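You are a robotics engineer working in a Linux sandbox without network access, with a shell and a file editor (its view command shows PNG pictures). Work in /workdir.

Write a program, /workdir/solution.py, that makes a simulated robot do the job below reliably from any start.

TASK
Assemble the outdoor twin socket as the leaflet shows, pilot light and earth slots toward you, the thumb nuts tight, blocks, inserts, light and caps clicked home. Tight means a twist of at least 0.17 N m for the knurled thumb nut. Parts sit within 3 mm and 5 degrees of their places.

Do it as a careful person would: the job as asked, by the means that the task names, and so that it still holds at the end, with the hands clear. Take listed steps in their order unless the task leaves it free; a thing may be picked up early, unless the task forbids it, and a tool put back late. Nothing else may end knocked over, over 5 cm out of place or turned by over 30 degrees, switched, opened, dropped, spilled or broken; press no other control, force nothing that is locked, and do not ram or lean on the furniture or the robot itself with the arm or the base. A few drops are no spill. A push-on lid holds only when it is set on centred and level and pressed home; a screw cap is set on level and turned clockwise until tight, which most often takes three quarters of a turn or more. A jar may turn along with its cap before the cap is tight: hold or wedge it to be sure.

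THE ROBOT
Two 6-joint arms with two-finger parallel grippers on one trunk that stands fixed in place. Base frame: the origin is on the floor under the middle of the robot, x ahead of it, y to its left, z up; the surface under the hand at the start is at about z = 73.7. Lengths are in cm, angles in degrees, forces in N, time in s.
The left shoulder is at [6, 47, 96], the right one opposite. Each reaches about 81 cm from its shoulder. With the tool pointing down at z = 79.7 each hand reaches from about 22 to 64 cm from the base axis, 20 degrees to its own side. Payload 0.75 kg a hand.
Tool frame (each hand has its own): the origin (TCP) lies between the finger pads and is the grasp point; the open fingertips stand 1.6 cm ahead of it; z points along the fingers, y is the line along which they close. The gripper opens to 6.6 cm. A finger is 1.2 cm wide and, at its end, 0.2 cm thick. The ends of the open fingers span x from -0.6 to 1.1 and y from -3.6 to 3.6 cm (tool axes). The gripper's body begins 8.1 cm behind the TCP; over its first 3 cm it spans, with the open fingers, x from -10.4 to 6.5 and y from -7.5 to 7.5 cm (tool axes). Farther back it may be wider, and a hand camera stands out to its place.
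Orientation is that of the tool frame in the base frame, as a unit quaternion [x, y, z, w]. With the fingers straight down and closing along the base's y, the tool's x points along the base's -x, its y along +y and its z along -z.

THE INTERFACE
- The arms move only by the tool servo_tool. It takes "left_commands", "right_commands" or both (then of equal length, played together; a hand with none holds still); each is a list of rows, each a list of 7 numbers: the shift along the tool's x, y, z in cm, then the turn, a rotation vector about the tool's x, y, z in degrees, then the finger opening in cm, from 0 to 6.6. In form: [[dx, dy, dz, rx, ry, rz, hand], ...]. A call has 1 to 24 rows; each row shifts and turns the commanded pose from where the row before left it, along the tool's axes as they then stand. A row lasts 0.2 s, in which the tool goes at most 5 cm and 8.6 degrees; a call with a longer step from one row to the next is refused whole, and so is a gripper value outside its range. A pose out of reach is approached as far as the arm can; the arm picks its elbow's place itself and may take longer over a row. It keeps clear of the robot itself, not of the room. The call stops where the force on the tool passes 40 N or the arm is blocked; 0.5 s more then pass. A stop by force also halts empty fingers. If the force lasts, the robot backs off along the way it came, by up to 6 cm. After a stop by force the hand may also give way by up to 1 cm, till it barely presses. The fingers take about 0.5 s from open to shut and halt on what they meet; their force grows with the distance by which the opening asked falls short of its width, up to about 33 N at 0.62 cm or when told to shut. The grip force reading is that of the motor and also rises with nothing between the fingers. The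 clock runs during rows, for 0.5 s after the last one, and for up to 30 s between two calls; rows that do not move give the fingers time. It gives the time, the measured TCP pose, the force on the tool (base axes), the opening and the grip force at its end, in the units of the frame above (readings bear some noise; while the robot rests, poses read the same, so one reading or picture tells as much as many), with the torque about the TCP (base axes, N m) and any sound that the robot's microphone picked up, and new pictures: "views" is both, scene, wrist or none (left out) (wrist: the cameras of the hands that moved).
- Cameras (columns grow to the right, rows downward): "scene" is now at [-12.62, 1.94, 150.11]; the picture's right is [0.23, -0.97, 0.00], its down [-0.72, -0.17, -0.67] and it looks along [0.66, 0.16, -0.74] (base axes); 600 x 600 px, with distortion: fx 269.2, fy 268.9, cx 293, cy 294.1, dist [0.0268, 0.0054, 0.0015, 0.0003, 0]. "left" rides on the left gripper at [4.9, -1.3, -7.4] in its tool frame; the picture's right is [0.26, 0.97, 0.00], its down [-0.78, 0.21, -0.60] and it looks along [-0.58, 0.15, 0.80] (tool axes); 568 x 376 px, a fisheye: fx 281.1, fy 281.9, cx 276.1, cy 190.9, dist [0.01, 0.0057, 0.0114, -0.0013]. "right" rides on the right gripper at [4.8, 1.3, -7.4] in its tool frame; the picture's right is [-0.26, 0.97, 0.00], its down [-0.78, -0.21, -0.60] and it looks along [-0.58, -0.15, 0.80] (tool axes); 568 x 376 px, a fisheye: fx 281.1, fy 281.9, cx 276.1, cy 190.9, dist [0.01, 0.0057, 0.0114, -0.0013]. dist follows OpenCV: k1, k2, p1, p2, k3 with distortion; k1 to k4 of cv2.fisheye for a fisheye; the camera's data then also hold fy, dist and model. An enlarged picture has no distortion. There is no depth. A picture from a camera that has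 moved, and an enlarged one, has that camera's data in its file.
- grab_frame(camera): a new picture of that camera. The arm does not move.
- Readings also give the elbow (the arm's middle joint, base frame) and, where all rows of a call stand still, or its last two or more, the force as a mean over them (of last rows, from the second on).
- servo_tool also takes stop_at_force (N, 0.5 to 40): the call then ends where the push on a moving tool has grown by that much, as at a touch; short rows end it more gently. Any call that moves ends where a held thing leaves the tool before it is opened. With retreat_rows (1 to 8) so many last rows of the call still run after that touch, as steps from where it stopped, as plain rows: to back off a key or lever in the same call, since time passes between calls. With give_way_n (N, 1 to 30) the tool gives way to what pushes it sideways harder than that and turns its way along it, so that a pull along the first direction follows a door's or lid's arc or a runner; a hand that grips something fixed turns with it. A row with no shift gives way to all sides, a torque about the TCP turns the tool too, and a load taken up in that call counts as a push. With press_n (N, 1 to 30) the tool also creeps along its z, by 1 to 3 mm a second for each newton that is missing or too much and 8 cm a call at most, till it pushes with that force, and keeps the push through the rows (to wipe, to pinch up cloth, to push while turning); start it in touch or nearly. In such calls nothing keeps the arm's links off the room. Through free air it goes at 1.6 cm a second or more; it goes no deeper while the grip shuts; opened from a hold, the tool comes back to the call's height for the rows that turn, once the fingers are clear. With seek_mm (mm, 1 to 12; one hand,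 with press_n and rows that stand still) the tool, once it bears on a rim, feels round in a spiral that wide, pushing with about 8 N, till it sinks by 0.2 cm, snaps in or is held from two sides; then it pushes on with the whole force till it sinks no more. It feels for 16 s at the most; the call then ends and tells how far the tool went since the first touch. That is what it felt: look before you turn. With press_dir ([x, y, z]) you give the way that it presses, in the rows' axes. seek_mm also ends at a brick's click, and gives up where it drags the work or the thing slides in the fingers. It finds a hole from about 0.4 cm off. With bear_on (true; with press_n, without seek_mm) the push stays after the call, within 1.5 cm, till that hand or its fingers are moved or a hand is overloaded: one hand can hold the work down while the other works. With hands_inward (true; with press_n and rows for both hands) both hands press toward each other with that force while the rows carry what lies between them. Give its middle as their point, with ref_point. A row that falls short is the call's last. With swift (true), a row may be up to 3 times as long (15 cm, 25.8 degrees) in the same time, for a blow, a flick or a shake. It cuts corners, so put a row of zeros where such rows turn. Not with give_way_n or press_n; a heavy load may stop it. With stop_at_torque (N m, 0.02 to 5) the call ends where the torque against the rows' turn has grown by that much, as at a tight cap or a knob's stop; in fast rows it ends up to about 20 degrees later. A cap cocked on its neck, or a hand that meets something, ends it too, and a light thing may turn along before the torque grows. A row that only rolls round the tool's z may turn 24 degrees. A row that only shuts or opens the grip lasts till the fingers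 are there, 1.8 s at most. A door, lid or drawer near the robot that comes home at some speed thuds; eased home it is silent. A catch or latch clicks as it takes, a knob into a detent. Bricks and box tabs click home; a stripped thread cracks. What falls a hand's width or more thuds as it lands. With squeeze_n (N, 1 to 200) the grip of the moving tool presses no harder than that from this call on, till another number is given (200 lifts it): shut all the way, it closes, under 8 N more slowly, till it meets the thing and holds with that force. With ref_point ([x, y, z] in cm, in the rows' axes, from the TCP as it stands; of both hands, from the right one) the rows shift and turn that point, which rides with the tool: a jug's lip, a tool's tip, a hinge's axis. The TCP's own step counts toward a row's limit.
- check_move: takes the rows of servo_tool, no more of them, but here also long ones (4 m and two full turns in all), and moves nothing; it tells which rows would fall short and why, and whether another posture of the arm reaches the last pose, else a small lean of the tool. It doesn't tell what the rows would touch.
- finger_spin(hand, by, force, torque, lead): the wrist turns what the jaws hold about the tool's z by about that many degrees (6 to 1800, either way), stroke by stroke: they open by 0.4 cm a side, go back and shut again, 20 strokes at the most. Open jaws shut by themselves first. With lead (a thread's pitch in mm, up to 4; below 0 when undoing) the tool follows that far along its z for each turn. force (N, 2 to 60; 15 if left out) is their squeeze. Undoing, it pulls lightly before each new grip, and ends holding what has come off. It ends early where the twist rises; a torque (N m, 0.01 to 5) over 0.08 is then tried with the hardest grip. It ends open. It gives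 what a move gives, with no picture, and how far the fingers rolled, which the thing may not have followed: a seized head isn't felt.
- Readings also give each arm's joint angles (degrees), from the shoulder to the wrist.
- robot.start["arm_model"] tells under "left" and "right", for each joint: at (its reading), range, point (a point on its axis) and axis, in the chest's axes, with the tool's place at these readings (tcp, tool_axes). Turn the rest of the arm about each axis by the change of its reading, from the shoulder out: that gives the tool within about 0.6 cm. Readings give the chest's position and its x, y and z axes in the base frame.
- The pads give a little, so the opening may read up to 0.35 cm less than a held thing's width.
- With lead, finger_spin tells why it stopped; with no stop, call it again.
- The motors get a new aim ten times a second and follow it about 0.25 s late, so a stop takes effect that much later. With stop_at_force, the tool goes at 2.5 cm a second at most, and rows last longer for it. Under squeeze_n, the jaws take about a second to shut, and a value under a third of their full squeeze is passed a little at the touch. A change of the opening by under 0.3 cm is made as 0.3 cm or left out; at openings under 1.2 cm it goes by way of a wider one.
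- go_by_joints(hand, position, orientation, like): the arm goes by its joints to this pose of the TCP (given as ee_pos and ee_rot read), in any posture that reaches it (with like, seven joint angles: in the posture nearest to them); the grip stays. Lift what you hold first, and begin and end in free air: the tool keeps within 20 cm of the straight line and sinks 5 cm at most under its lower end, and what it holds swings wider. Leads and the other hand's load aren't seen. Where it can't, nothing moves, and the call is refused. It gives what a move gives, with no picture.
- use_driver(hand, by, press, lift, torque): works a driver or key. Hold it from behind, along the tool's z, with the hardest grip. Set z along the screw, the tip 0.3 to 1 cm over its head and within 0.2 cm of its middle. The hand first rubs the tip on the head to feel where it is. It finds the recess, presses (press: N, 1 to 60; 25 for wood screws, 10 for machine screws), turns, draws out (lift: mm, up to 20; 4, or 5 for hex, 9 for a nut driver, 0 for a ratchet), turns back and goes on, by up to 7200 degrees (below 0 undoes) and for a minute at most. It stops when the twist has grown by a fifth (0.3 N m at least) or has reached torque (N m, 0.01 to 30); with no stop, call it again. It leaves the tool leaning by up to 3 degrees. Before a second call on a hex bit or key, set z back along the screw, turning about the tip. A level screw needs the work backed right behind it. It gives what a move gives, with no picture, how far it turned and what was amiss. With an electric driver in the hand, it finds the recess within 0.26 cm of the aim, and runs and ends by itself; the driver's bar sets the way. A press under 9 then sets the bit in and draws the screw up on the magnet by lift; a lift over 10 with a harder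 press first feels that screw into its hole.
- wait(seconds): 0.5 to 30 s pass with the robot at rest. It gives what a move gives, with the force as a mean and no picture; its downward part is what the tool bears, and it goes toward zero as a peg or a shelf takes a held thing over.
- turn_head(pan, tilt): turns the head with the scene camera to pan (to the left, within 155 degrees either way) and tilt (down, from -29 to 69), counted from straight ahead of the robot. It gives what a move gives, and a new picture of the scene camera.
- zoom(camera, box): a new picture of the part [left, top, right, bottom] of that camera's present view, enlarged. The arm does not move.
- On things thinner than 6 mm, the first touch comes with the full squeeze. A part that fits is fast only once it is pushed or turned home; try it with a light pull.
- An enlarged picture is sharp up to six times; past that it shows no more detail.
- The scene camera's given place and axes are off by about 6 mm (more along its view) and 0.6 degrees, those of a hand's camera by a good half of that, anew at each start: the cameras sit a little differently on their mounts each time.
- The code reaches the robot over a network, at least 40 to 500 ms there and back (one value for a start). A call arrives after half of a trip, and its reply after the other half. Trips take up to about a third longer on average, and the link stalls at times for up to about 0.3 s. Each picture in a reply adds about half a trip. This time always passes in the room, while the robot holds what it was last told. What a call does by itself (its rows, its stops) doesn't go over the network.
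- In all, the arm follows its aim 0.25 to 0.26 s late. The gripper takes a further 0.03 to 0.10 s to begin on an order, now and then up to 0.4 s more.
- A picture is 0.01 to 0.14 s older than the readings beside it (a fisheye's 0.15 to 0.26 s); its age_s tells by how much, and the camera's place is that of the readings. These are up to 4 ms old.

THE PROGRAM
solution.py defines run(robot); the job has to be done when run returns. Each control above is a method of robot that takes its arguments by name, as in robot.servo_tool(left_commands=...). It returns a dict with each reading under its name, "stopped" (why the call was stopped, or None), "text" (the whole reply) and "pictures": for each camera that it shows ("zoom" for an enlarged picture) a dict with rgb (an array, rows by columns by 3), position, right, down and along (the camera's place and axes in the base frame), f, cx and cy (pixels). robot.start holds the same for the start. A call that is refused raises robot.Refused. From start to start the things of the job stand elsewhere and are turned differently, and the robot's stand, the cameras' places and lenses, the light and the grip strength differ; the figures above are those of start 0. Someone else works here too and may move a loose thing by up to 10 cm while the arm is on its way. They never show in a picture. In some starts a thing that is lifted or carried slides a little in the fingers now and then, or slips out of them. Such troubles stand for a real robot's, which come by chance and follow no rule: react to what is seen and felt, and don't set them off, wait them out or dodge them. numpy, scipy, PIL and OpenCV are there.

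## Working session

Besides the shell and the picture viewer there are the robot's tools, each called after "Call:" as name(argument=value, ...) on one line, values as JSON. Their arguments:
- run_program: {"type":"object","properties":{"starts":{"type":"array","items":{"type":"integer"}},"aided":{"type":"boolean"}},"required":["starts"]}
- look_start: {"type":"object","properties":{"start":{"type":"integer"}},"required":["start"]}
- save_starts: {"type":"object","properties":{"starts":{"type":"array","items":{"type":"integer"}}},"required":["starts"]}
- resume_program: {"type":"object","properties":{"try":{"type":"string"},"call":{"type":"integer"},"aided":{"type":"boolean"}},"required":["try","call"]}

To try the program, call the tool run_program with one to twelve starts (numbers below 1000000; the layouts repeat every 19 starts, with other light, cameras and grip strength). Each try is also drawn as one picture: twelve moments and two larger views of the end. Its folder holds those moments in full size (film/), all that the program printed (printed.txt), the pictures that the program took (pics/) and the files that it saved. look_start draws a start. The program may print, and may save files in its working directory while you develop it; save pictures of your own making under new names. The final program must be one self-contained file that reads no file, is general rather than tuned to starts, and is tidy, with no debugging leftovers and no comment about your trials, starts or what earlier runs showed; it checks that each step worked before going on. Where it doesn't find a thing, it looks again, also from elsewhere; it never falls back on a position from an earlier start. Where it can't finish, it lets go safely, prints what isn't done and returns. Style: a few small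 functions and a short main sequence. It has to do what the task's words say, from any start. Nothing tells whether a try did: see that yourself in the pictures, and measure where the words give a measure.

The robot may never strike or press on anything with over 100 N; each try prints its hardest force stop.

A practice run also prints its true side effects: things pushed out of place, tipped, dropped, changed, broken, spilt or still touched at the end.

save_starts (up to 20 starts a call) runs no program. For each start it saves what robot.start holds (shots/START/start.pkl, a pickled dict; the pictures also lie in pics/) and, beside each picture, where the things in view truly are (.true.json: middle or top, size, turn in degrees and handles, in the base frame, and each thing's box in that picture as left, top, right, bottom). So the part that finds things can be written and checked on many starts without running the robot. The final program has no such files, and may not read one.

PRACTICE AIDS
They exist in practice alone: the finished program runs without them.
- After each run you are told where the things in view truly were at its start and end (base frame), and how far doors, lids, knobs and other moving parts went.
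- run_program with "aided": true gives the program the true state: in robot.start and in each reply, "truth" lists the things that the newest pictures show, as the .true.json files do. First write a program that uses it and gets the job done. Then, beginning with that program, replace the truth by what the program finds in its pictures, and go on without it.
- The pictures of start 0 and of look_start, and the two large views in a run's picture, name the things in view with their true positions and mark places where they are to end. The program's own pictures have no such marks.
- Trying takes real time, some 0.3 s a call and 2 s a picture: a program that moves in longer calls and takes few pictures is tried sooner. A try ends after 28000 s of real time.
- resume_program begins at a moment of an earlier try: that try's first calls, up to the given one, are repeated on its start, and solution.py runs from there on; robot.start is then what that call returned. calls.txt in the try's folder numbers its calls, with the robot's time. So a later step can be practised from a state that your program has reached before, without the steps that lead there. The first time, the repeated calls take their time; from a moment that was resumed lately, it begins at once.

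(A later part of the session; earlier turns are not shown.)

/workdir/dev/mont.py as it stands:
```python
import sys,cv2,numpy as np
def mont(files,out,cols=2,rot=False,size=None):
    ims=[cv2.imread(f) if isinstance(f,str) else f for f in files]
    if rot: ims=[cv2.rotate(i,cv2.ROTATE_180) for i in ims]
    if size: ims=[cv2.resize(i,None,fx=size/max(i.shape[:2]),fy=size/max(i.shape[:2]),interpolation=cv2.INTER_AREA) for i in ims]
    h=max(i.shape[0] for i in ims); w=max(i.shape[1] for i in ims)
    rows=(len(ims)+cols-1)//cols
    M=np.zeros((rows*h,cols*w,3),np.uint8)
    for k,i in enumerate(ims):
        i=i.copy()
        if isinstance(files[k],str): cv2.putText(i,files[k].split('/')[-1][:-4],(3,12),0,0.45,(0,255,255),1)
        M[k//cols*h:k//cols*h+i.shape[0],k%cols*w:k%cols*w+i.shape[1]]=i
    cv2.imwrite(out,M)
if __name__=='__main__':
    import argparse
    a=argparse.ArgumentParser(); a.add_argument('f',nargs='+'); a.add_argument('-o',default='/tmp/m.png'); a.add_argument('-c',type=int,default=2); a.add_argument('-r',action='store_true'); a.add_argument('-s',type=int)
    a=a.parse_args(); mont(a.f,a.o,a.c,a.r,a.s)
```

View /workdir/runs/033_start132/film.png

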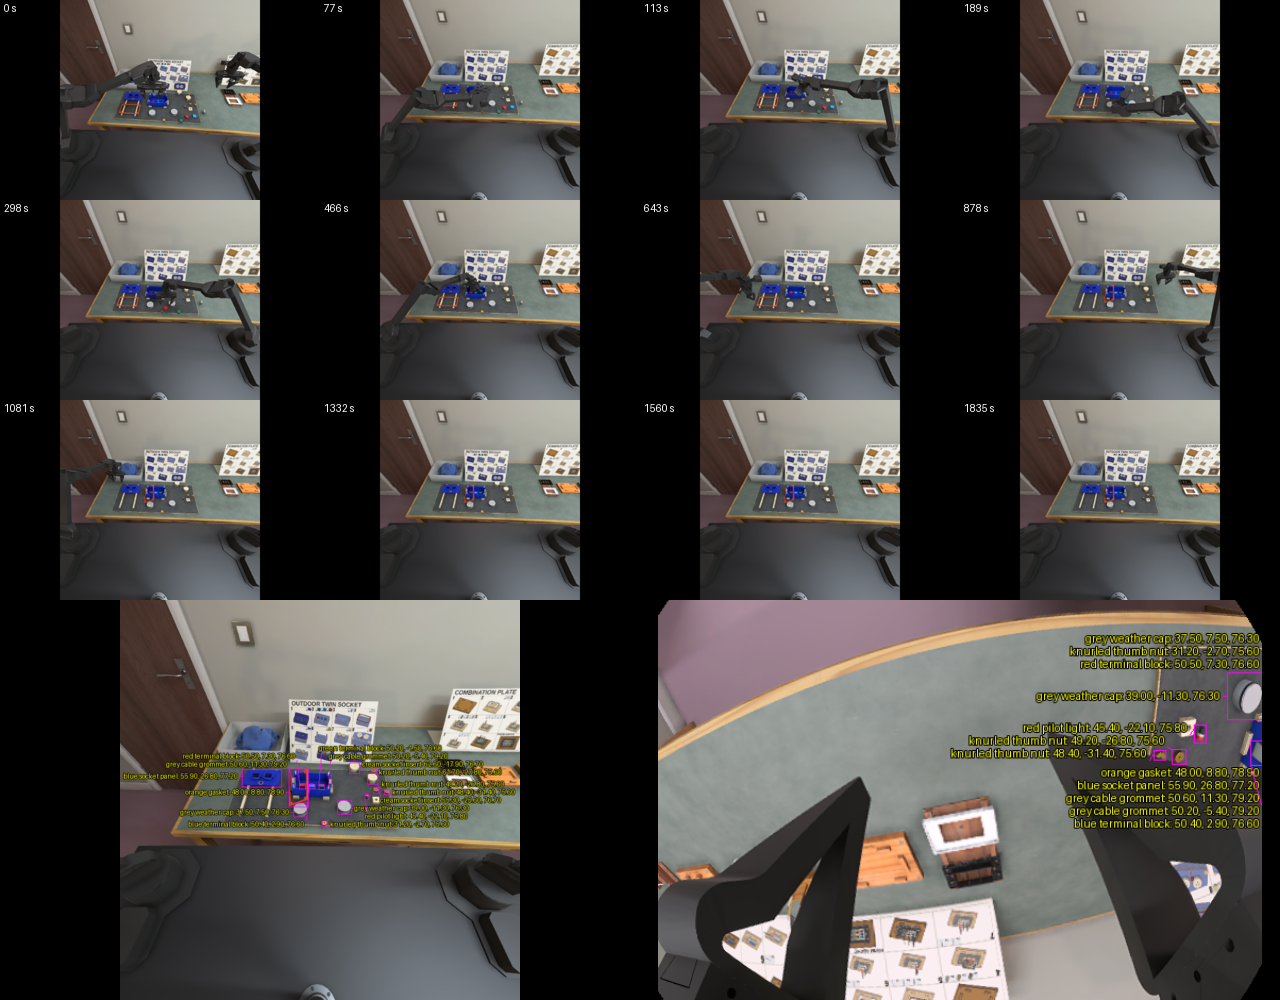

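```bash
cd /workdir && S=runs/033_start132/snaps; python dev/mont.py $S/098_inspect.jpg $S/099_peer.jpg $S/102_examine.jpg $S/103_examine.jpg $S/104_examine.jpg $S/105_pick.jpg $S/108_examine.jpg $S/111_peer.jpg -c 4 -s 400; cat dev/hooks.py
```

```text
# ================================================================ development only
import pickle, time, copy, traceback
np.set_printoptions(precision=2, suppress=True, linewidth=220)
class Counted:
    def __init__(s, robot): s.r, s.n, s.t, s.start, s.Refused = robot, 0, 0., robot.start, robot.Refused
    def __getattr__(s, name):
        def call(**k):
            s.n += 1
            r = getattr(s.r, name)(**k); s.t = r.get('time', s.t)
            if r.get('truth'): DEV['truth'] = r['truth']['things'] if isinstance(r['truth'], dict) else r['truth']
            extra = [l for l in r['text'].split('\n') if l.strip() and not l.strip().startswith(('time', 'left_', 'right_', 'chest', 'head pan', 'left joints', 'right joints', 'stops so far'))]
            if extra and name not in ('zoom', 'turn_head'): log('  >>', ' | '.join(extra)[:300])
            return r
        return call
DEV = dict(robot=None, snaps=0, file=None)
def log(*a):
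    r = DEV['robot']
    if DEV['file'] is None: DEV['file'] = open('log.txt', 'w') if r else __import__('sys').stdout
    print('[%d %.0f]' % (r.n, r.t) if r else '', *['%.2f' % x if isinstance(x, float) else x for x in a], file=DEV['file'], flush=True)
def tlog(name):
    tr = DEV.get('truth') or []
    for t in tr:
        if 'panel' in t['name']: DEV['panel'] = t
    p = DEV.get('panel')
    if not p: return ''
    P = shift(*p['centre'][:2], p['foot_top_z'][0] + .6) @ turn(Z, p['yaw'] % 180 - 90)
    rel = [(carry(inv(P), [t['centre']])[0].round(2), t['yaw'], t['tilt']) for t in tr if name in t['name']]
    return 'T %s P %s %s %s' % (' '.join('%s %s %s' % r for r in rel if r[0][2] > -2), p['centre'], p['yaw'], p['tilt'])
def snap(name, view, items, *text):
    DEV['snaps'] += 1; n = '%03d_%s' % (DEV['snaps'], name); log('   #' + n, *text); os.makedirs('snaps', exist_ok=True)
    im = (255 * (view.rgb[..., ::-1] / 255.) ** .7).astype('u1').copy()
    for k, (s, p) in enumerate(items):
        for u in view.project(carry(p, view.visible(s, p)[0])):
            cv2.circle(im, tuple(int(x) for x in u * 16), 13, [(0, 255, 0), (255, 0, 255), (0, 255, 255)][k % 3], -1, cv2.LINE_AA, 4)
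    cv2.imwrite('snaps/%s.jpg' % n, im, [cv2.IMWRITE_JPEG_QUALITY, 88])
    with open('snaps/%s.pkl' % n, 'wb') as f:
        Saver(f).dump(dict(jpg=cv2.imencode('.jpg', view.rgb[..., ::-1], [cv2.IMWRITE_JPEG_QUALITY, 97, cv2.IMWRITE_JPEG_SAMPLING_FACTOR, cv2.IMWRITE_JPEG_SAMPLING_FACTOR_444])[1], f=view.f, cx=view.centre[0] + .5, cy=view.centre[1] + .5, pose=view.pose, covers=view.covers, items=items, explained=np.packbits(view.explained)))
def _named():
    kinds = [*BLOCKS.values(), GROMMET, GASKET, PANEL, NUT, INSERT, LIGHT, CAP]
    return {**{k.name: k for k in kinds}, **{k.name + '.shape': k.shape for k in kinds}, 'robot': DEV['robot'],
            **{k: globals()[k] for k in 'BODY BOX JIG BACK LEAFLET Shape Arm Bench Part View Fit Hold'.split()}}
class Saver(pickle.Pickler):
    def persistent_id(s, o):
        if not hasattr(s, 'ids'): s.ids = {id(v): k for k, v in _named().items() if v is not None}
        return s.ids.get(id(o))
class Loader(pickle.Unpickler):
    def persistent_load(s, k): return _named()[k]
def checkpoint(bench, name):
    r = DEV['robot']; log('CHECKPOINT', name, 'cpu %.0f' % time.process_time()); os.makedirs('state', exist_ok=True)
    lens = {c: {**p, 'rgb': np.zeros(p['rgb'].shape[:2] + (0,))} for c, p in r.start['pictures'].items()}
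    with open('state/%d.pkl' % r.n, 'wb') as f: Saver(f).dump((bench, lens, r.n, r.t))
def resumed(robot):
    """The state saved at the moment that this try resumes, if any."""
    DEV['robot'] = robot = Counted(robot)
    if robot.start['time'] < 1: return robot, None
    import glob
    best = None
    for fn in sorted(glob.glob('/workdir/runs/*/state/*.pkl'), reverse=True)[:600]:
        try: bench, lens, n, t = Loader(open(fn, 'rb')).load()
        except Exception: continue
        d = abs(t - robot.start['time']) / 30 + sum(norm(np.array(a.reply[a.side + '_joint angles']) - robot.start[a.side + '_joint angles']) for a in bench.arms)
        if best is None or d < best[0]: best = d, fn, bench, lens, n
    robot.start = {**robot.start, 'pictures': best[3]}; robot.n = best[4]; log('RESUMED', best[:2])
    return robot, best[2]
def loadsnap(fn):
    d = Loader(open(fn, 'rb')).load(); d['rgb'] = cv2.imdecode(d['jpg'], 1)[..., ::-1].copy(); v = View(d, d['pose'], d['covers'])
    v.explained = np.unpackbits(d['explained']).reshape(v.explained.shape); return v, d['items']
```

View /tmp/m.png

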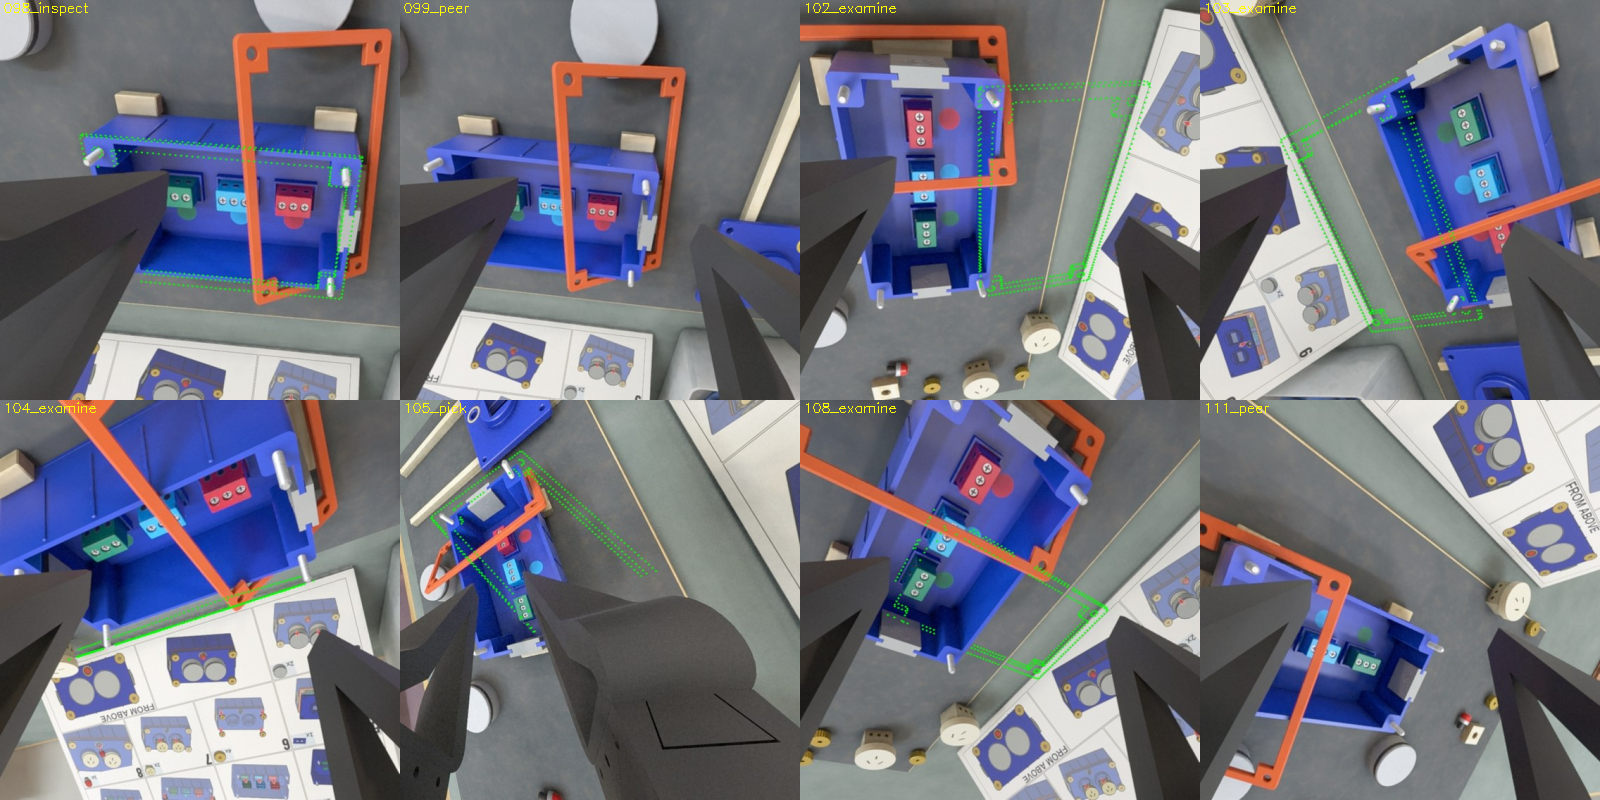

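```bash
cd /workdir && cat src/d_models.py src/c_view.py
```

```text
# ---------------------------------------------------------------- the kit, in the frame of the box

BOX_TOP, STUD_TOP, FLOOR, RAILS, TABLE = 5.8, 7.53, .41, 1.2, -1.
PLATE, BOSS_TOP, FLANGE, COLLAR, DECK = .8, 1.98, 2.46, 1.14, 7.1
STUDS = [(a * 4.1, b * 7.6) for a, b in ((-1, 1), (1, -1), (1, 1), (-1, -1))]
SEATS = {'blue': 0., 'red': 4.4, 'green': -4.4}
BOSSES, LIGHT_HOLE, STAND = [(0, -3), (0, 3)], (-3.6, 0), (-6, -29)
MAT = np.array([(-19.3, -35.8), (13.2, 35.8)])
TIP = np.array([.32, 0, 1.6])
DOWN, HEADINGS = turn(Y, 180), turn(Z, np.arange(0, 360, 15))


def box_shape():
    s = Shape(.45)
    s.brick((-5, 5), (-8.5, 8.5), (0, FLOOR))
    for a in SIGNS:
        s.brick((a * 5, a * 4.69), (-8.5, 8.5), (FLOOR, BOX_TOP))
        s.brick((-1.24, 1.24), (a * 8.5, a * 8.19), (FLOOR, 3.))
        for b in SIGNS:
            s.brick((a * 1.24, a * 4.69), (b * 8.5, b * 8.19), (FLOOR, BOX_TOP))
            s.brick((a * 3.19, a * 4.69), (b * 6.69, b * 8.19), (FLOOR, BOX_TOP))
    s.fuse()
    s.edges = s.edges[s.edges[:, 2] > np.where(abs(s.edges[:, 0]) < 1.3, 2.9, BOX_TOP - .01)]
    for stud in STUDS:
        s.drum(.235, BOX_TOP, STUD_TOP, stud)
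    for y in SEATS.values():
        s.loop(rect(1.155, 1.66, 1.12, (0, y)))
        s.loop(rect(.745, 1.24, FLOOR + .02, (0, y)))
        s.circle(.79, FLOOR + .02, (2.295, y))
        for a in SIGNS:
            s.brick((a * 1.155, a * .95), (y - 1.66, y + 1.66), (FLOOR, 1.12), False)
            s.brick((-1.155, 1.155), (y + a * 1.66, y + a * 1.45), (FLOOR, 1.12), False)
    return s


def jig_shape():
    """The mat with the box's stops, the rails and the light's stand."""
    s = Shape(.7)
    s.brick(*MAT.T, (TABLE, 0), False)
    s.loop(rect(*np.ptp(MAT, axis=0) / 2, 0, MAT.mean(0)))
    s.brick(STAND[0] + 1.5 * np.array(SIGNS), STAND[1] + 1.5 * np.array(SIGNS), (0, 1.2))
    for a in SIGNS:
        s.brick((-16.45, 11.5), (24 + a * 5.3, 24 + a * 6.3), (0, 1.12))
        s.brick((-2.5, 2.5), (a * 8.6, a * 9.8), (0, 1.13))
        for b in SIGNS:
            s.brick((a * 5.08, a * 6.3), (b * 5.4, b * 8.2), (0, 1.13))
    return s


def back_shape():
    """The corner behind the rails, which the hands keep out of."""
    s = Shape(1)
    s.brick((15.5, 45), (13, 60), (TABLE, 10), False)
    return s


def body_shape():
    """The plate that carries the arms, in the base frame, with the margin that the robot keeps from it."""
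    s = Shape(1)
    s.brick((-10, 18.2), (-62, 62), (80, 84.7), False)
    return s


def leaflet_shape():
    s = Shape(1)
    s.hull(rect(8, 22.3, 0, (7.4, 0)), rect(.5, 22.3, 26.5, (15, 0)))
    return s


def block_shape():
    s = Shape(.15)
    s.brick((-.8, .8), (-1.3, 1.3), (.1, 2.37))
    s.hull(rect(.7, 1.2), rect(.8, 1.3, .1))
    s.loop(rect(.8, 1.3, 2.04))
    for y in (-.835, 0, .835):
        s.circle(.35, 2.4, (0, y))
        s.circle(.28, 2.4, (0, y))
        for a, radius in itertools.product(SIGNS, (.177, .254)):
            s.circle(radius, 0, pose=shift(a * .8, y, 1.3) @ turn(Y, 90))
    return s


def grommet_shape():
    s = Shape(.15)
    for a in SIGNS:
        s.prism([(a * .185, .15), (a * .335, 0), (a * .55, 0), (a * .55, 3.08), (a * .185, 3.08)], 1.6)
    s.brick((-.185, .185), (-1.2, 1.2), (.3, 3.08))
    s.fuse()
    return s


def gasket_shape():
    s = Shape(.35)
    for a in SIGNS:
        s.brick((a * 4.99, a * 4.3), (-6.7, 6.7), (0, .5))
        s.brick((-3.2, 3.2), (a * 8.48, a * 7.8), (0, .5))
        for b in SIGNS:
            s.brick((a * 4.99, a * 3.2), (b * 8.48, b * 6.7), (0, .5))
    s.fuse()
    for stud in STUDS:
        s.circle(.293, .5, stud)
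    return s


def panel_shape():
    s, rims = Shape(.3), [rect(5, 8.49), rect(5, 8.49, PLATE - .16), rect(4.84, 8.33, PLATE)]
    s.hull(*rims)
    for rim in rims:
        s.loop(rim)
    for stud in STUDS:
        s.circle(.3, PLATE, stud)
    for x, y in BOSSES:
        s.drum(2.4, PLATE, BOSS_TOP - .12, (x, y), rims=[0])
        s.circle(2.38, BOSS_TOP, (x, y))
        s.loop(rect(1.39, 1.71, BOSS_TOP, (x, y)))
        for a in SIGNS:
            s.line((-1.39, y + a * 1.6, BOSS_TOP - .12), (1.39, y + a * 1.6, BOSS_TOP - .12))
    for radius in (1.045, .82, .606):
        s.circle(radius, PLATE + .02, LIGHT_HOLE)
    return s


def nut_shape():
    s = Shape(.13)
    s.drum(1.06, .4, 1.28)
    s.drum(.6, 0, .4)
    s.circle(.28, 1.3)
    s.circle(.28, 0)
    return s


def insert_shape():
    s = Shape(.2)
    s.drum(2.3, FLANGE, 3.38)
    s.brick((-1.4, 1.4), (-1.6, 1.6), (.16, FLANGE))
    s.hull(rect(1.24, 1.44), rect(1.4, 1.6, .16))
    s.step = .1
    s.loop(rect(.375, .105, 3.38, (-.57, 0)))
    for a in SIGNS:
        s.loop(carry(shift(.57, a * .7, 3.38) @ turn(Z, -30 * a), rect(.385, .105)))
        for y in (-.86, 0, .86):
            s.circle(.22, 0, pose=shift(a * 1.4, y, .82) @ turn(Y, 90))
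    return s


def light_shape():
    s = Shape(.1)
    s.drum(.495, .12, COLLAR)
    s.drum(.8, COLLAR, 1.6)
    s.drum(.735, 1.6, 2.2)
    s.hull(ring(.395), ring(.495, .12))
    s.hull(ring(.735, 2.2), ring(.54, 2.45), ring(.1, 2.58))
    return s


def cap_shape():
    s = Shape(.3)
    s.drum(2.83, 0, 2.45)
    s.hull(ring(2.83, 2.45), ring(2.745, 2.55))
    for radius, z in ((2.745, 2.55), (2.83, 1.53), (2.83, 2.19)):
        s.circle(radius, z)
    return s


def finger_section(opening, depth):
    """Corners of both fingers, this far behind their ends."""
    xs, ys = (.82 + .198 * depth, -.175 - .356 * depth), (.098 * depth, .17 + .443 * min(depth, 5.8))
    return np.array([[(xs[i], a * (opening / 2 + ys[k]), TIP[2] - depth) for i, k in ((0, 0), (1, 0), (1, 1), (0, 1))]
                     for a in SIGNS])


@functools.cache
def fingers_shape(opening):
    s = Shape(.15)
    for a, end, middle, root in zip(SIGNS, *(finger_section(opening, depth) for depth in (0, 4.9, 7.5))):
        s.hull(end, middle)
        s.hull(middle, root)
        s.brick((-2.6, 3.), (a * (opening / 2 + .55), a * (opening / 2 + 2.75)), (-5.8, -4.5), False)
        s.loop(end)
        for k in range(3):
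            s.line(end[k - 1], middle[k - 1])
    return s


@functools.cache
def hand_points(side, opening):
    """Points on the fingers, and on the hand's rail, camera, bracket and wrist."""
    sections = np.concatenate([finger_section(opening, depth) for depth in (0, .5, 1, 1.6, 2.3, 3, 3.8, 4.6, 5.4, 6.2, 7)])
    fingers = np.concatenate([sections, (sections[:, :2] + sections[:, :1:-1]) / 2, sections[:, 2:].mean(1, keepdims=True)], 1)
    bulges = [(2.65, a * (opening / 2 + y), -5.3) for a in SIGNS for y in (.6, 2.7)]
    camera = turn(Z, -15 if side == 'left' else 15) @ shift(5.05, 0, -7.4) @ turn(Y, -37)
    body = [*((a * (2.8 - .14 * abs(y)), y, -7.7) for a in (-1, 0, 1) for y in np.linspace(-7.5, 7.5, 11)),
            *carry(camera, [*rect(.75, .75, -.3), *rect(.75, .75, -1.8)]),
            *((x, y, z) for x, z in ((-6.3, -11.5), (-8.1, -10.6), (-9.9, -9.8), (-11, -12.3)) for y in (-2.3, -.8, .8, 2.3)),
            *ring(3.4, -13, n=8), *ring(3.6, -17, n=8), *ring(4.5, -22, n=8)]
    return np.r_[fingers.reshape(-1, 3), bulges], np.array(body)


class Kind:
    """A sort of part: how it looks, how it can lie and where it can be pinched.

    A pinch is a frame whose y is the closing line, with the part's width along it."""

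    def __init__(self, name, shape, colour, rests, pinches, folds, swing=180, painted_above=-1, stands=True, field=0):
        self.name, self.shape, self.colour = name, shape, colour
        self.twins = turn(Z, np.arange(folds) * 360 / folds)
        self.points = np.r_[np.vstack(shape.corners), shape.edges[::3, :3]]
        self.painted = self.points[self.points[:, 2] > painted_above]
        self.middle = (self.points.min(0) + self.points.max(0)) / 2
        self.radius, self.height = norm(self.points - self.middle, axis=1).max(), self.points[:, 2].max()
        self.lookalikes = shift(self.middle) @ [turn(axis, a) for axis in (X, Z) for a in (90, 180, 270)] @ shift(-self.middle)
        self.field = field or self.radius + 3      # the radius that a close-up of it takes in
        self.attitudes = np.concatenate([turn(Z, np.arange(0, 360 / (1 if tilt % 180 else folds), 15)) @ turn(axis, tilt)
                                         for axis, tilt in [(Y, 0)] + rests])
        lying = [turn(*rest) @ twin for rest in rests[:1] for twin in self.twins[::max(folds // 4, 1)]]
        self.stops = np.concatenate([HEADINGS[::2] @ way for way in [np.eye(4)] * stands + lying])
        tilts = np.arange(-swing, swing + 1, 6 if len(pinches) > 9 else 3)
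        swings = (turn(Y, tilts)[:, None] @ turn(Z, [0, 180]) @ DOWN @ shift(-TIP)).reshape(-1, 4, 4)
        self.grasps = np.concatenate([frame @ swings for frame, _ in pinches])
        self.grasps[:, :3, 3] += .25 * (1 - self.grasps[:, 2, 2:3] ** 2) ** 2 * self.grasps[:, :3, 2]
        self.widths = np.repeat([width for _, width in pinches], len(swings))


def across(z, *widths, centre=(0, 0)):
    """Pinches at height z, evenly spread round the part's axis."""
    return [(shift(*centre, z) @ turn(Z, 180 * k / len(widths)), width) for k, width in enumerate(widths)]


def endwise(length):
    return [(shift(length / 2 * Z) @ turn(X, 90), length)]


BOX, JIG, LEAFLET, BACK, BODY = box_shape(), jig_shape(), leaflet_shape(), back_shape(), body_shape()
BOX_ON_JIG = Shape(JIG.step).add(BOX).add(JIG)
ANY_FACE = [(Y, 90), (X, 90), (Y, 180)]
# A colour is a hue, its tolerance, the least and the greatest saturation, and the share of the part that has it.
BLOCKS = {name: Kind(f'{name} block', block_shape(), (hue, 18, .35, 1, .65), ANY_FACE, across(1.35, 2.6, 1.6), 2)
          for name, hue in (('red', 350), ('blue', 197), ('green', 154))}
GROMMET = Kind('grommet', grommet_shape(), (0, 360, 0, .3, .7), ANY_FACE, across(2., 3.2, 1.1), 2)
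GASKET = Kind('gasket', gasket_shape(), (15, 15, .4, 1, .001), [],
              [(shift(x, y, -.05) @ turn(Z, 90 * (abs(x) > 4)), .7) for a in SIGNS for x, y in ((a * 4.65, 0), (0, a * 8.15))], 2, 42)
PANEL = Kind('panel', panel_shape(), (236, 14, .4, 1, .4), [],
             across(1.15, 2.7) + [pinch for boss in BOSSES for pinch in across(1.25, *[4.9] * 8, centre=boss)[2:6]], 1, 27)
NUT = Kind('nut', nut_shape(), (43, 21, .35, 1, .6), [(Y, 90), (Y, 180)], across(.65, *[2.2] * 12) + endwise(1.3), 24, field=7)
INSERT = Kind('insert', insert_shape(), (0, 360, 0, .45, .7), [(Y, 68), (Y, -68), (X, 73), (X, -73), (Y, 180)],
              across(2.72, *[4.6] * 12), 1)
LIGHT = Kind('light', light_shape(), (0, 16, .45, 1, .5), [(Y, 90)], across(1.65, *[1.55] * 12) + endwise(2.55), 24,
             painted_above=1.59, stands=False)
CAP = Kind('cap', cap_shape(), (0, 360, 0, .3, .7), [(Y, 90), (Y, 180)], across(1.3, *[5.7] * 12), 24)

# A step puts a part at its goal; the part first meets its seat when it is `entry` above that.
Step = collections.namedtuple('Step', 'kind goal entry clicks')
STEPS = [*(Step(BLOCKS[colour], shift(0, y, FLOOR), .71, True) for colour, y in SEATS.items()),
         *(Step(GROMMET, shift(0, a * 8.345, 2.7) @ turn(Z, 90), 3.1, False) for a in SIGNS),
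         Step(GASKET, shift(0, 0, BOX_TOP), STUD_TOP - BOX_TOP, False),
         Step(PANEL, shift(0, 0, DECK - PLATE), STUD_TOP - DECK + PLATE, False),
         *(Step(NUT, shift(*stud, DECK), .52, False) for stud in STUDS),
         *(Step(INSERT, shift(*boss, DECK - PLATE + BOSS_TOP - FLANGE), FLANGE, True) for boss in BOSSES),
         Step(LIGHT, shift(*LIGHT_HOLE, DECK - COLLAR), COLLAR, True),
         *(Step(CAP, shift(*boss, DECK + .04), 2.15, True) for boss in BOSSES)]


# ---------------------------------------------------------------- seeing

# Of `count` edge samples the share `match` lies on edges of the picture; `proof` counts each such edge only once.
Fit = collections.namedtuple('Fit', 'pose info match score count proof')
NUDGE = 1e-3
NUDGES = twist(NUDGE * np.eye(6))
RNG = np.random.default_rng(0)


def direction_bins(normals):
    return np.round(np.arctan2(normals[..., 1], normals[..., 0]) * 8 / np.pi).astype(int) % 8


def shares(pixels, normals, miss, pitch):
    """Samples that have found the same piece of an edge share it, and the nearest gets the most."""
    found, claim = pixels + miss[:, None] * normals, 1 / (1 + miss ** 2)
    apart, rivals = cKDTree(found).query(found, 12)
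    normals, across = normals[:, None], np.stack([found[rivals] - found[:, None], normals[rivals]])
    beside, parallel = abs((across * normals).sum(-1))
    return claim / ((1 - apart / pitch).clip(0) * (beside < 1.5) * (parallel > .9) * claim[rivals]).sum(1)


class View:
    """An enlarged (pinhole) picture with its camera's pose, and the fitting of shapes to it."""

    def __init__(self, picture, pose, covers=()):
        self.rgb, self.pose, self.covers = picture['rgb'], pose, list(covers)
        self.f, self.centre = picture['f'], np.array([picture['cx'], picture['cy']]) - .5
        self.size = np.array(self.rgb.shape[1::-1])
        self.tone = cv2.GaussianBlur(self.rgb.astype(np.float32), (0, 0), .9)
        self.maps, self.explained = {}, np.zeros(self.rgb.shape[:2], np.uint8)

    def pixels(self, points):
        """Where points that are given in the camera's frame show."""
        return points[..., :2] / np.maximum(points[..., 2:], .1) * self.f + self.centre

    def project(self, points):
        return self.pixels(carry(inv(self.pose), points))

    def from_above(self, point, radius, scale):
        """What the camera would show round this point if it faced down, at so many pixels to the cm."""
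        pose, half = shift(self.pose[:3, 3]) @ DOWN, int(radius * scale)
        x, y, z = scale * carry(inv(pose), [point])[0]
        lens = lambda f, cx, cy: np.array([[f, 0, cx], [0, f, cy], [0, 0, 1]])
        warp = lens(z, half - x, half - y) @ (inv(pose) @ self.pose)[:3, :3] @ inv(lens(self.f, *self.centre))
        rgb = cv2.GaussianBlur(self.rgb, (0, 0), .3 * self.f / norm([x, y, z]))
        rgb = cv2.warpPerspective(rgb, warp, (2 * half, 2 * half), borderMode=cv2.BORDER_REPLICATE)
        return View(dict(rgb=rgb, f=z, cx=half - x + .5, cy=half - y + .5), pose)

    def likeness(self, colour):
        """Which pixels have this colour."""
        if colour not in self.maps:
            hue, saturation, value = cv2.split(cv2.cvtColor(self.tone, cv2.COLOR_RGB2HSV))
            least = colour[2] * np.where(value > 235, .35, 1)
            self.maps[colour] = ((abs((hue - colour[0] + 180) % 360 - 180) < colour[1] + 2 / (saturation + .001))
                                 & (saturation >= least) & (saturation <= colour[3]) & (value > 25))
        return self.maps[colour]

    def explain(self, shape, pose):
        """Marks a thing as known: it covers what is behind it, and its edges are no sign of anything else."""
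        points, along, _ = self.visible(shape, pose)
        strokes = np.stack([self.project(carry(pose, points + a * shape.step / 2 * along)) for a in SIGNS], 1)
        cv2.polylines(self.explained, list(strokes.round().astype(np.int32)), False, 1, 4)
        self.covers.append((shape, pose, -.1))

    def on_plane(self, pixels, height):
        pixels = np.atleast_2d(pixels)
        rays = np.c_[(pixels - self.centre) / self.f, np.ones(len(pixels))] @ self.pose[:3, :3].T
        return self.pose[:3, 3] + rays * (height - self.pose[2, 3]) / rays[:, 2:]

    def shows(self, points):
        """Which points are in the picture and not covered by something else."""
        pixels = self.project(points)
        shown = ((pixels > 4) & (pixels < self.size - 5)).all(1)
        shown[shown] = self.explained[tuple(pixels[shown, ::-1].round().astype(int).T)] == 0
        for shape, pose, grow in self.covers:
            back = inv(pose)
            shown[shown] = ~shape.hides((back @ self.pose)[:3, 3], carry(back, points[shown]), grow)
        return shown

    def visible(self, shape, pose):
        eye = (inv(pose) @ self.pose)[:3, 3]
        points, along = shape.outline(eye)
        keep = norm(np.cross(along, unit(points - eye)), axis=1) > .25
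        keep[keep] = ~shape.hides(eye, points[keep])
        keep[keep] = self.shows(carry(pose, points[keep]))
        return points[keep], along[keep], keep

    def trace(self, pose, points, along):
        """Pixels and normals of edge samples, and how far each moves along its normal with a twist of the shape."""
        seen = inv(self.pose) @ pose
        pixels = self.pixels(carry(seen, points))
        normals = unit(self.pixels(carry(seen, points + .01 * along)) - pixels) @ [[0, 1], [-1, 0]]
        moved = self.pixels(carry(seen @ NUDGES, points)) - pixels
        return pixels, normals, (moved * normals).sum(-1).T / NUDGE

    def edge_map(self, blur):
        """For eight directions, how much of an edge lies near each pixel."""
        if 0 not in self.maps:
            gx, gy = (cv2.Sobel(np.sqrt(self.tone + 12), cv2.CV_32F, *order, scale=2.25) for order in ((1, 0), (0, 1)))
            cos, sin = (cv2.GaussianBlur(m.sum(2), (0, 0), 1) for m in (gx * gx - gy * gy, 2 * gx * gy))
            power = np.hypot(cos, sin) + 1e-6
            gain = 1 / (power + 3.) * (.6 + .4 * power / (power + 150.))
            self.maps[0] = [(gain * (2 * (cos * np.cos(a) + sin * np.sin(a)) - power)).clip(0).astype(np.float32)
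                            for a in np.arange(8) * np.pi / 4]
        if blur not in self.maps:
            reach = np.ones((2 * int(blur / 2) + 1,) * 2, np.uint8)
            self.maps[blur] = np.array([cv2.convertScaleAbs(cv2.GaussianBlur(cv2.dilate(m, reach), (0, 0), blur / 2), alpha=255)
                                        for m in self.maps[0]])
        return self.maps[blur]

    def support(self, pixels, normals, blur):
        """Mean edge strength (0 to 1) under these samples."""
        spots = np.clip(pixels + .5, 0, self.size - 1).astype(int)
        return self.edge_map(blur)[direction_bins(normals), spots[..., 1], spots[..., 0]].mean(-1) / 255

    def search(self, shape, guess, cov, tries=1500):
        """Draws poses round the guess and narrows down on those whose edges lie on the picture's."""
        points, along, _ = self.visible(shape, guess)
        if len(points) < 12:
            return []
        pick = np.linspace(0, len(points) - 1, min(len(points), 160)).astype(int)
        points = points[pick]
        _, normals, slope = self.trace(guess, points, along[pick])
        root = np.linalg.cholesky(cov)
        _, gain, axes = np.linalg.svd(slope @ root / np.sqrt(len(points)), full_matrices=False)
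        root = root @ axes.T
        draws, width = np.zeros((1, 6)), 1.2
        for blur in (12, 12, 6, 6, 3, 3):
            fresh = draws[RNG.integers(len(draws), size=tries)] + width * RNG.normal(size=(tries, 6))
            draws = np.r_[draws, fresh]
            poses = guess @ twist(draws @ root.T)
            score = self.support(self.pixels(carry(inv(self.pose) @ poses, points)), normals, blur)
            best = np.argsort(.002 * (draws ** 2).sum(1) - score)[:tries // 60]
            draws, poses, width = draws[best], poses[best], np.minimum(.35 * blur / (gain + 1e-9), .6)
        return [poses[0], poses[np.argmax(norm((draws - draws[0]) * gain, axis=1))]]

    def offsets(self, pixels, normals, reach):
        """Distance from each sample to the likeliest edge along its normal, and that edge's contrast."""
        steps = np.arange(-2 * reach - 3, 2 * reach + 4) / 2
        spots = pixels[:, None] + normals[:, None] * steps[:, None]
        aside = 1.5 * normals[:, None] @ [[0, 1], [-1, 0]]
        left, mid, right = (cv2.remap(self.tone, (spots + k * aside).astype(np.float32), None, cv2.INTER_CUBIC,
                                      borderMode=cv2.BORDER_REPLICATE) for k in (-1, 0, 1))
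        profile = (left + mid + right) / 3
        rise = norm(profile[:, 2:] - profile[:, :-2], axis=2)
        before, peak, after = rise[:, :-2], rise[:, 1:-1], rise[:, 2:]
        contrast = (peak - norm(right - left, axis=2)[:, 2:-2] / 2).clip(0) * (peak >= before) * (peak >= after)
        contrast *= 9 / np.sqrt(profile[:, 2:-2].mean(2).clip(0) + 12)
        best = np.arange(len(pixels)), np.argmax(contrast / (contrast + 8) * np.exp(-(steps[2:-2] / reach) ** 2), 1)
        fine = .25 * (after[best] - before[best]) / np.maximum(2 * peak[best] - before[best] - after[best], 1e-6)
        return steps[2:-2][best[1]] + fine.clip(-.5, .5), contrast[best]

    def refine(self, shape, pose, guess, cov):
        """Least squares on the edges, held to the guess by its covariance."""
        prior = inv(cov)
        for k, reach in enumerate((6, 5, 4, 3, 3, 2, 2)):
            if k in (0, 3):
                points, along, _ = self.visible(shape, pose)
            if len(points) < 12:
                return Fit(guess, 0 * prior, 0., 0., 0, 0.)
            pixels, normals, slope = self.trace(pose, points, along)
            miss, contrast = self.offsets(pixels, normals, reach)
            clear, step = contrast ** 2 / (contrast ** 2 + 2.), np.zeros(6)
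            share = shares(pixels, normals, miss, shape.step * self.f / norm((pose - self.pose)[:3, 3]))
            for scale in (reach, reach / 2, reach / 4):
                weight = share * clear ** 3 / (1 + ((miss - slope @ step) / scale) ** 2) ** 2
                info = slope.T @ (slope * weight[:, None]) / (.25 + .01 * weight.sum())
                pull = slope.T @ (weight * miss) / (.25 + .01 * weight.sum())
                step = np.linalg.solve(info + prior, pull + prior @ untwist(inv(pose) @ guess))
            pose = pose @ twist(step)
        hits, away = clear * np.exp(-((miss - slope @ step) / 1.5) ** 2), untwist(inv(pose) @ guess)
        odds = hits - .002 * away @ prior @ away
        return Fit(pose, info, hits.mean(), odds.mean(), len(points), max((odds - .15) @ share, 0))

    def locate(self, shape, guess, cov, tries=1500):
        nearest, *others = (self.refine(shape, start, guess, cov) for start in [guess, *self.search(shape, guess, cov, tries)])
        return better(nearest, others, .02)


def better(fit, others, margin):
    """The first fit, unless the picture speaks for another more by this share."""
    best = max([fit, *others], key=lambda other: other.proof)
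    return best if best.proof > fit.proof * (1 + margin) else fit
```

```bash
cd /workdir && cat src/g_plan.py
```

```text
# ---------------------------------------------------------------- planning

PLAY = 1.      # how much wider than a part the fingers open
REGRASP = 2.5      # the cost of putting a part down and taking it anew
EASY = 6.      # the highest cost of a pose within a stroke
PLACES = np.array([(x, y, 0.) for x in range(-16, 11) for y in range(-32, 15)])
Plan = collections.namedtuple('Plan', 'arm index tool span poses costs')


class Relief:
    """Heights of all that stands on the bench, widened by several margins."""
    CELL, CORNER, CELLS = .15, np.array([-40, -70]), np.array([560, 930])

    def __init__(self, things):
        heights = np.full(self.CELLS, TABLE, np.float32)
        for shape, pose in things:
            for corners, planes in zip(shape.corners, shape.solids):
                cells, planes = self.cells(carry(pose, corners)), planes @ inv(pose)
                patch = tuple(slice(c.min(), c.max() + 1) for c in cells)
                outside = (np.moveaxis(np.mgrid[patch], 0, -1) * self.CELL + self.CORNER) @ planes[:, :2].T + planes[:, 3]
                up = planes[:, 2] > .02
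                top = (-outside[..., up] / planes[up, 2]).min(-1)
                inside = (outside + top[..., None] * planes[:, 2]).max(-1) < .03
                heights[patch] = np.maximum(heights[patch], np.where(inside, top, TABLE))
        self.maps = [heights]
        for size in (3, 5, 7, 11, 15):
            self.maps.append(cv2.dilate(self.maps[-1], cv2.getStructuringElement(cv2.MORPH_ELLIPSE, (size, size))))

    def cells(self, points):
        return tuple(np.moveaxis(np.clip((points[..., :2] - self.CORNER) / self.CELL + .5, 0, self.CELLS - 1).astype(int), -1, 0))

    def room(self, points, margins):
        """For each margin, the least height of these points over what lies under and beside them."""
        cells = self.cells(points)
        return np.stack([(points[..., 2] - self.maps[k][cells]).min(-1) for k in margins], -1)

    def crowding(self, arm, tools, opening):
        """The cost of having the hand at these poses: infinite where it would touch something, and higher if it is blind."""
        fingers, body = hand_points(arm.side, round(min(opening, OPEN), 1))
        cost = (self.room(carry(tools, body), (2, 3, 4)) < (.5, .8, 1.3)) @ (99, 3., 1.)
        free = cost < 99
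        cost[free] += (self.room(carry(tools[free], fingers), (1, 2, 3)) < (.05, .12, .12)) @ (99, 2.5, .8)
        cost[free] += 2.5 * (self.room(carry(tools[free], np.linspace(arm.mount[:3, 3], TIP, 15)[:-3]), [2])[:, 0] < 0)
        return np.where(cost < 99, cost, np.inf)


def strain(joints):
    """The cost of postures: infinite out of range, and rising toward the ends of it."""
    _, shoulder, elbow, forearm, pitch, roll = np.moveaxis(joints, -1, 0)
    spare = np.stack([68.5 - shoulder, 1.5 * (elbow - 39.3), 100 - abs(forearm), pitch - 15, 118 - pitch, 166 - abs(roll)], -1)
    return np.where(spare.min(-1) > 0, ((15 - spare).clip(0) ** 2).sum(-1) / 90 + (forearm / 45) ** 2 + (roll / 200) ** 2, np.inf)


def above(tool, height):
    """The tool drawn back upward, in the plane of its fingers."""
    raised = tool.copy()
    raised[..., :3, 3] += height * unit(Z - tool[..., 2, 1:2] * tool[..., :3, 1])
    return raised


def hold_costs(arm, relief, tools, widths, wanted=True):
    """The cost of closing or opening the fingers at each of these tool poses."""
    cost = np.full(tools.shape[:-2], np.inf)
    fair = wanted & (tools[..., 2, 2] < -.45) & (abs(tools[..., 2, 1]) < .42)
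    poses = tools[fair]
    cost[fair] = (strain(arm.joints_at(poses)) + 3 * (1 + poses[:, 2, 2]) + 4 * abs(poses[:, 2, 1])
                  + 1.5 * (1 + poses[:, 2, :3] @ arm.mount[:3, 2]))
    for width in np.unique(widths):
        some = np.isfinite(cost) & (widths == width)
        cost[some] += relief.crowding(arm, tools[some], width + PLAY)
    return cost


def askew(part, tools, widths, lift, slide, lean, yaw):
    """These grasps raised, slid along, leant sideways and turned about the fingertips, and which of them still bite."""
    tips, along = carry(tools, [TIP]), unit(np.cross(tools[:, :3, 1], Z))
    skew = twist(np.c_[0 * along, lean * along + yaw * Z])
    skew[:, :3, 3] = (tips - carry(skew, tips))[:, 0] + lift * Z + slide * along
    pads = [[TIP + (x, 0, -.25) + a * np.outer(np.maximum(widths / 2 - .3, .4 * widths), Y) for x in (-.4, .4)] for a in SIGNS]
    pads = carry(inv(part.pose) @ shift(.15 * Z) @ skew @ tools, np.array(pads)[..., None, :])[..., 0, :]
    return skew @ tools, (part.kind.shape.distance(pads) < 0).any(1).all(0)


@functools.cache
def makeshifts(kind):
    """Ways to come askew at a part, the cheapest first: cost, change of the span, lift, slide, lean and yaw."""
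    ways = itertools.product((0, -.4), np.array([0, .08, .17, .3]) * kind.height, np.linspace(-.5, .5, 5) * kind.radius,
                             (0, -7, 7, -14, 14, -20, 20), (0, 7) if len(kind.grasps) > 1000 else range(-36, 37, 9))
    return sorted((2 - 12 * narrow + 3 * lift + 10 * abs(slide) / kind.radius + (lean / 9) ** 2 + abs(yaw) / 15,
                   narrow + .3 * (abs(yaw) // 9), lift, slide, lean, yaw) for narrow, lift, slide, lean, yaw in ways)


def takes(arms, relief, part):
    """For each arm and grasp: the cost of taking the part so, the tool's pose and the width that the fingers must span.

    Where the part is hard to get at, the hand may come askew and set it straight by closing."""
    straight, widths = part.pose @ part.kind.grasps, part.kind.widths
    costs = np.array([hold_costs(arm, relief, straight, widths) for arm in arms])
    tools, spans = np.array([straight] * 2), np.array([widths] * 2)
    for extra, wider, *way in makeshifts(part.kind):
        if costs.min() < extra + 2.5:
            break
        others, bites = askew(part, straight, widths, *way)
        for k, arm in enumerate(arms):
            cost = extra + hold_costs(arm, relief, others, widths + wider, bites & ((abs(way[3]) < 10) | (widths == widths.min())))
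            gain = np.isfinite(hold_costs(arm, relief, above(others, 1.2), widths + wider, cost < costs[k]))
            costs[k, gain], tools[k, gain], spans[k, gain] = cost[gain], others[gain], widths[gain] + wider
    for k, arm in enumerate(arms):
        costs[k] += sum(1.5 * (norm(tools[k] - tool, axis=(1, 2)) < 1) for tool in arm.tried)
    return costs, tools, spans


def stroke_lengths(arm, tools, costs):
    """For tool poses all round a nut: how many easy ones follow each of them clockwise before the wrist's stop."""
    roll = arm.joints_at(tools)[..., 5]
    easy = (costs < EASY) & (abs(roll - np.roll(roll, -1, 0)) < 90)
    return np.cumprod([np.roll(easy, k, 0) for k in range(1, len(costs))], 0).sum(0)


def goal_costs(arm, relief, kind, goals):
    """The cost of each grasp at each goal: the shoulder needs room to press, and a nut room to be turned."""
    tools = goals[:, None] @ kind.grasps
    costs = hold_costs(arm, relief, tools, kind.widths)
    if kind is NUT and goals[0, 2, 3] > BOX_TOP:
        return costs + 50 / (stroke_lengths(arm, tools, costs) + 1)
    return costs + (arm.joints_at(tools)[..., 1] - 60).clip(0) ** 2 / 6


def reaches(arms):
    """How far each place on the mat is from each shoulder."""
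    return np.array([norm((PLACES - carry(arm.base, [SHOULDER[arm.side]]))[:, :2], axis=1) for arm in arms])


def free_poses(relief, kind, attitudes, penalties):
    """The part in these attitudes at bare places on the mat: the best place for each row of penalties."""
    space = cv2.distanceTransform((abs(relief.maps[0]) < .1).astype(np.uint8), cv2.DIST_L2, 5) * relief.CELL
    worth, poses = np.minimum(space[relief.cells(PLACES)] - kind.radius, 3.), []
    for penalty in penalties:
        if worth.max() > .3:
            place = PLACES[np.argmax(worth - penalty - 99 * (worth <= .3))]
            worth[norm(PLACES - place, axis=1) < 5] = 0
            poses.append(laid(kind, attitudes, place))
    return np.reshape(poses, (-1, 4, 4))


def stops_for(arms, relief, kind):
    """Poses in which a part can be put down to be taken anew, by the other arm or by the same."""
    left, right = awkward = abs(reaches(arms) - 45) / 4
    return free_poses(relief, kind, kind.stops, [*[awkward.max(0)] * 3, left / 2, right / 2, right / 2])


def plan_moves(arms, relief, part, goals):
    """The cheapest way to one of the goals, with stops on the mat where no single grasp will do.

    Gives the first arm and grasp, all poses where it may put the part (goals first) and the cost by way of each."""
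    kind = part.kind
    poses, left = goals, norm((goals - part.pose)[:, :3, 3], axis=1) / 8
    first, tools, spans = takes(arms, relief, part)
    costs = [goal_costs(arm, relief, kind, goals) for arm in arms]
    onward = lambda: [(cost + left[:, None]).min(0) for cost in costs]
    if np.min(np.add(first, onward())) > np.min(first) + np.min(costs) + REGRASP:
        stops = stops_for(arms, relief, kind)
        poses, left = np.r_[goals, stops], np.r_[left, np.full(len(stops), np.inf)]
        costs = [np.r_[cost, hold_costs(arm, relief, stops[:, None] @ kind.grasps, kind.widths)] for arm, cost in zip(arms, costs)]
        for _ in range(3):
            left = np.minimum(left, REGRASP + np.min([(cost + rest).min(1) for cost, rest in zip(costs, onward())], 0))
    total = np.add(first, onward())
    if not np.isfinite(total.min()):
        raise Setback('no grasp takes it to its place')
    which, index = np.unravel_index(total.argmin(), total.shape)
    log('plan', arms[which].side, 'cost %.1f take %.1f' % (total.min(), first[which][index]), 'w', kind.widths[index], 'tilt %d' % angle(-Z, tools[which][index][:3, 2]), 'skew', untwist(inv(part.pose @ kind.grasps[index]) @ tools[which][index])[3:].round(), arms[which].joints_at(tools[which][index]).round())  # DEV
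    return Plan(arms[which], index, inv(part.pose) @ tools[which][index], spans[which][index], poses, costs[which][:, index] + left)


def viewpoints(arm, relief, point, distance):
    """Tool poses that show this point to the hand's camera, their costs and the directions of view."""
    bearing = np.degrees(np.arctan2(*(point - carry(arm.base, [SHOULDER[arm.side]])[0])[1::-1]))
    side, tilt, roll, farther = np.mgrid[-60:61:30, -15:56:10, -150:151:30, :3].reshape(4, -1)
    gaze = arm.mount[:3, :3] @ unit(np.array([0, -.15, 1]))
    tools = (shift(point) @ turn(Z, bearing + side) @ turn(Y, -tilt) @ turn(Z, roll - side) @ DOWN
             @ shift(-arm.mount[:3, 3]) @ twist(np.outer(distance + 5 * farther, [*-gaze, 0, 0, 0])))
    directions = tools[:, :3, :3] @ gaze
    clear = relief.room(carry(tools, np.vstack(hand_points(arm.side, OPEN))), [4])[:, 0] > 2
    hidden = relief.room(point - directions[:, None] * np.arange(2, 12)[:, None], [3])[:, 0] < 0
    costs = strain(arm.joints_at(tools)) + 30 * (directions[:, 2] + .84) ** 2 + 6 * hidden + 3.5 * farther
    return tools, np.where(clear, costs, np.inf), directions


def skirt(arm, relief, poses):
    """Bends a path sideways, to carry a part round the openings of the box unless it is bound for them."""
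    bow = np.outer(np.sin(np.linspace(0, np.pi, len(poses))), [*unit(np.cross(Z, (poses[-1] - poses[0])[:3, 3])), 0, 0, 0])
    bends = np.arange(-14, 15, 2)
    paths = twist(np.multiply.outer(bends, bow)) @ poses
    tips = carry(paths, [TIP])[..., 0, :]
    over = ((6.5, 9) - abs(tips[..., :2])).min(-1).clip(0, 4)
    risk = over[:, 1:] * norm(np.diff(tips[..., :2], axis=1), axis=-1) * (over[0, -1] < 1.7)
    trouble = np.isinf(strain(arm.joints_at(paths))).sum(1) + (relief.room(tips, [5])[:, 0] < -10)
    return paths[np.argmin(risk.sum(1) + abs(bends) + 99 * trouble)]


def travel(arm, relief, joints, load=np.zeros((0, 3))):
    """Goes to these joint angles, with the shoulder raised as far as the things on the way need."""
    points = np.vstack([*hand_points(arm.side, round(arm.width, 1)), load])
    path = np.linspace(arm.joints, joints, 3 + min(len(load), 2) + int((abs(joints - arm.joints) / (3.5, 4, 5, 8, 8, 12)).max()))
    poses = np.array([arm.pose_at(q) for q in path])
    if len(load):
        poses = skirt(arm, relief, poses)
    room = relief.room(carry(poses, points), [5])[:, 0]
    lift = (2.5 - room).clip(0)
    if norm(carry(poses, points) - carry(poses[0], points), axis=2).max() < 1.5:
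        lift *= 0
    lift = np.maximum(lift, np.maximum(np.r_[lift[1:], 0], np.r_[0, lift[:-1]]))
    lift = np.minimum(np.maximum.accumulate(lift), np.maximum.accumulate(lift[::-1])[::-1])
    poses[:, 2, 3] += lift
    if lift[0] > .5:
        arm.slide(poses[0], .35)
    arm.move(arm.joints_at(poses[1:]))
    if lift[-1] > 0:
        arm.slide(arm.pose_at(joints))
```

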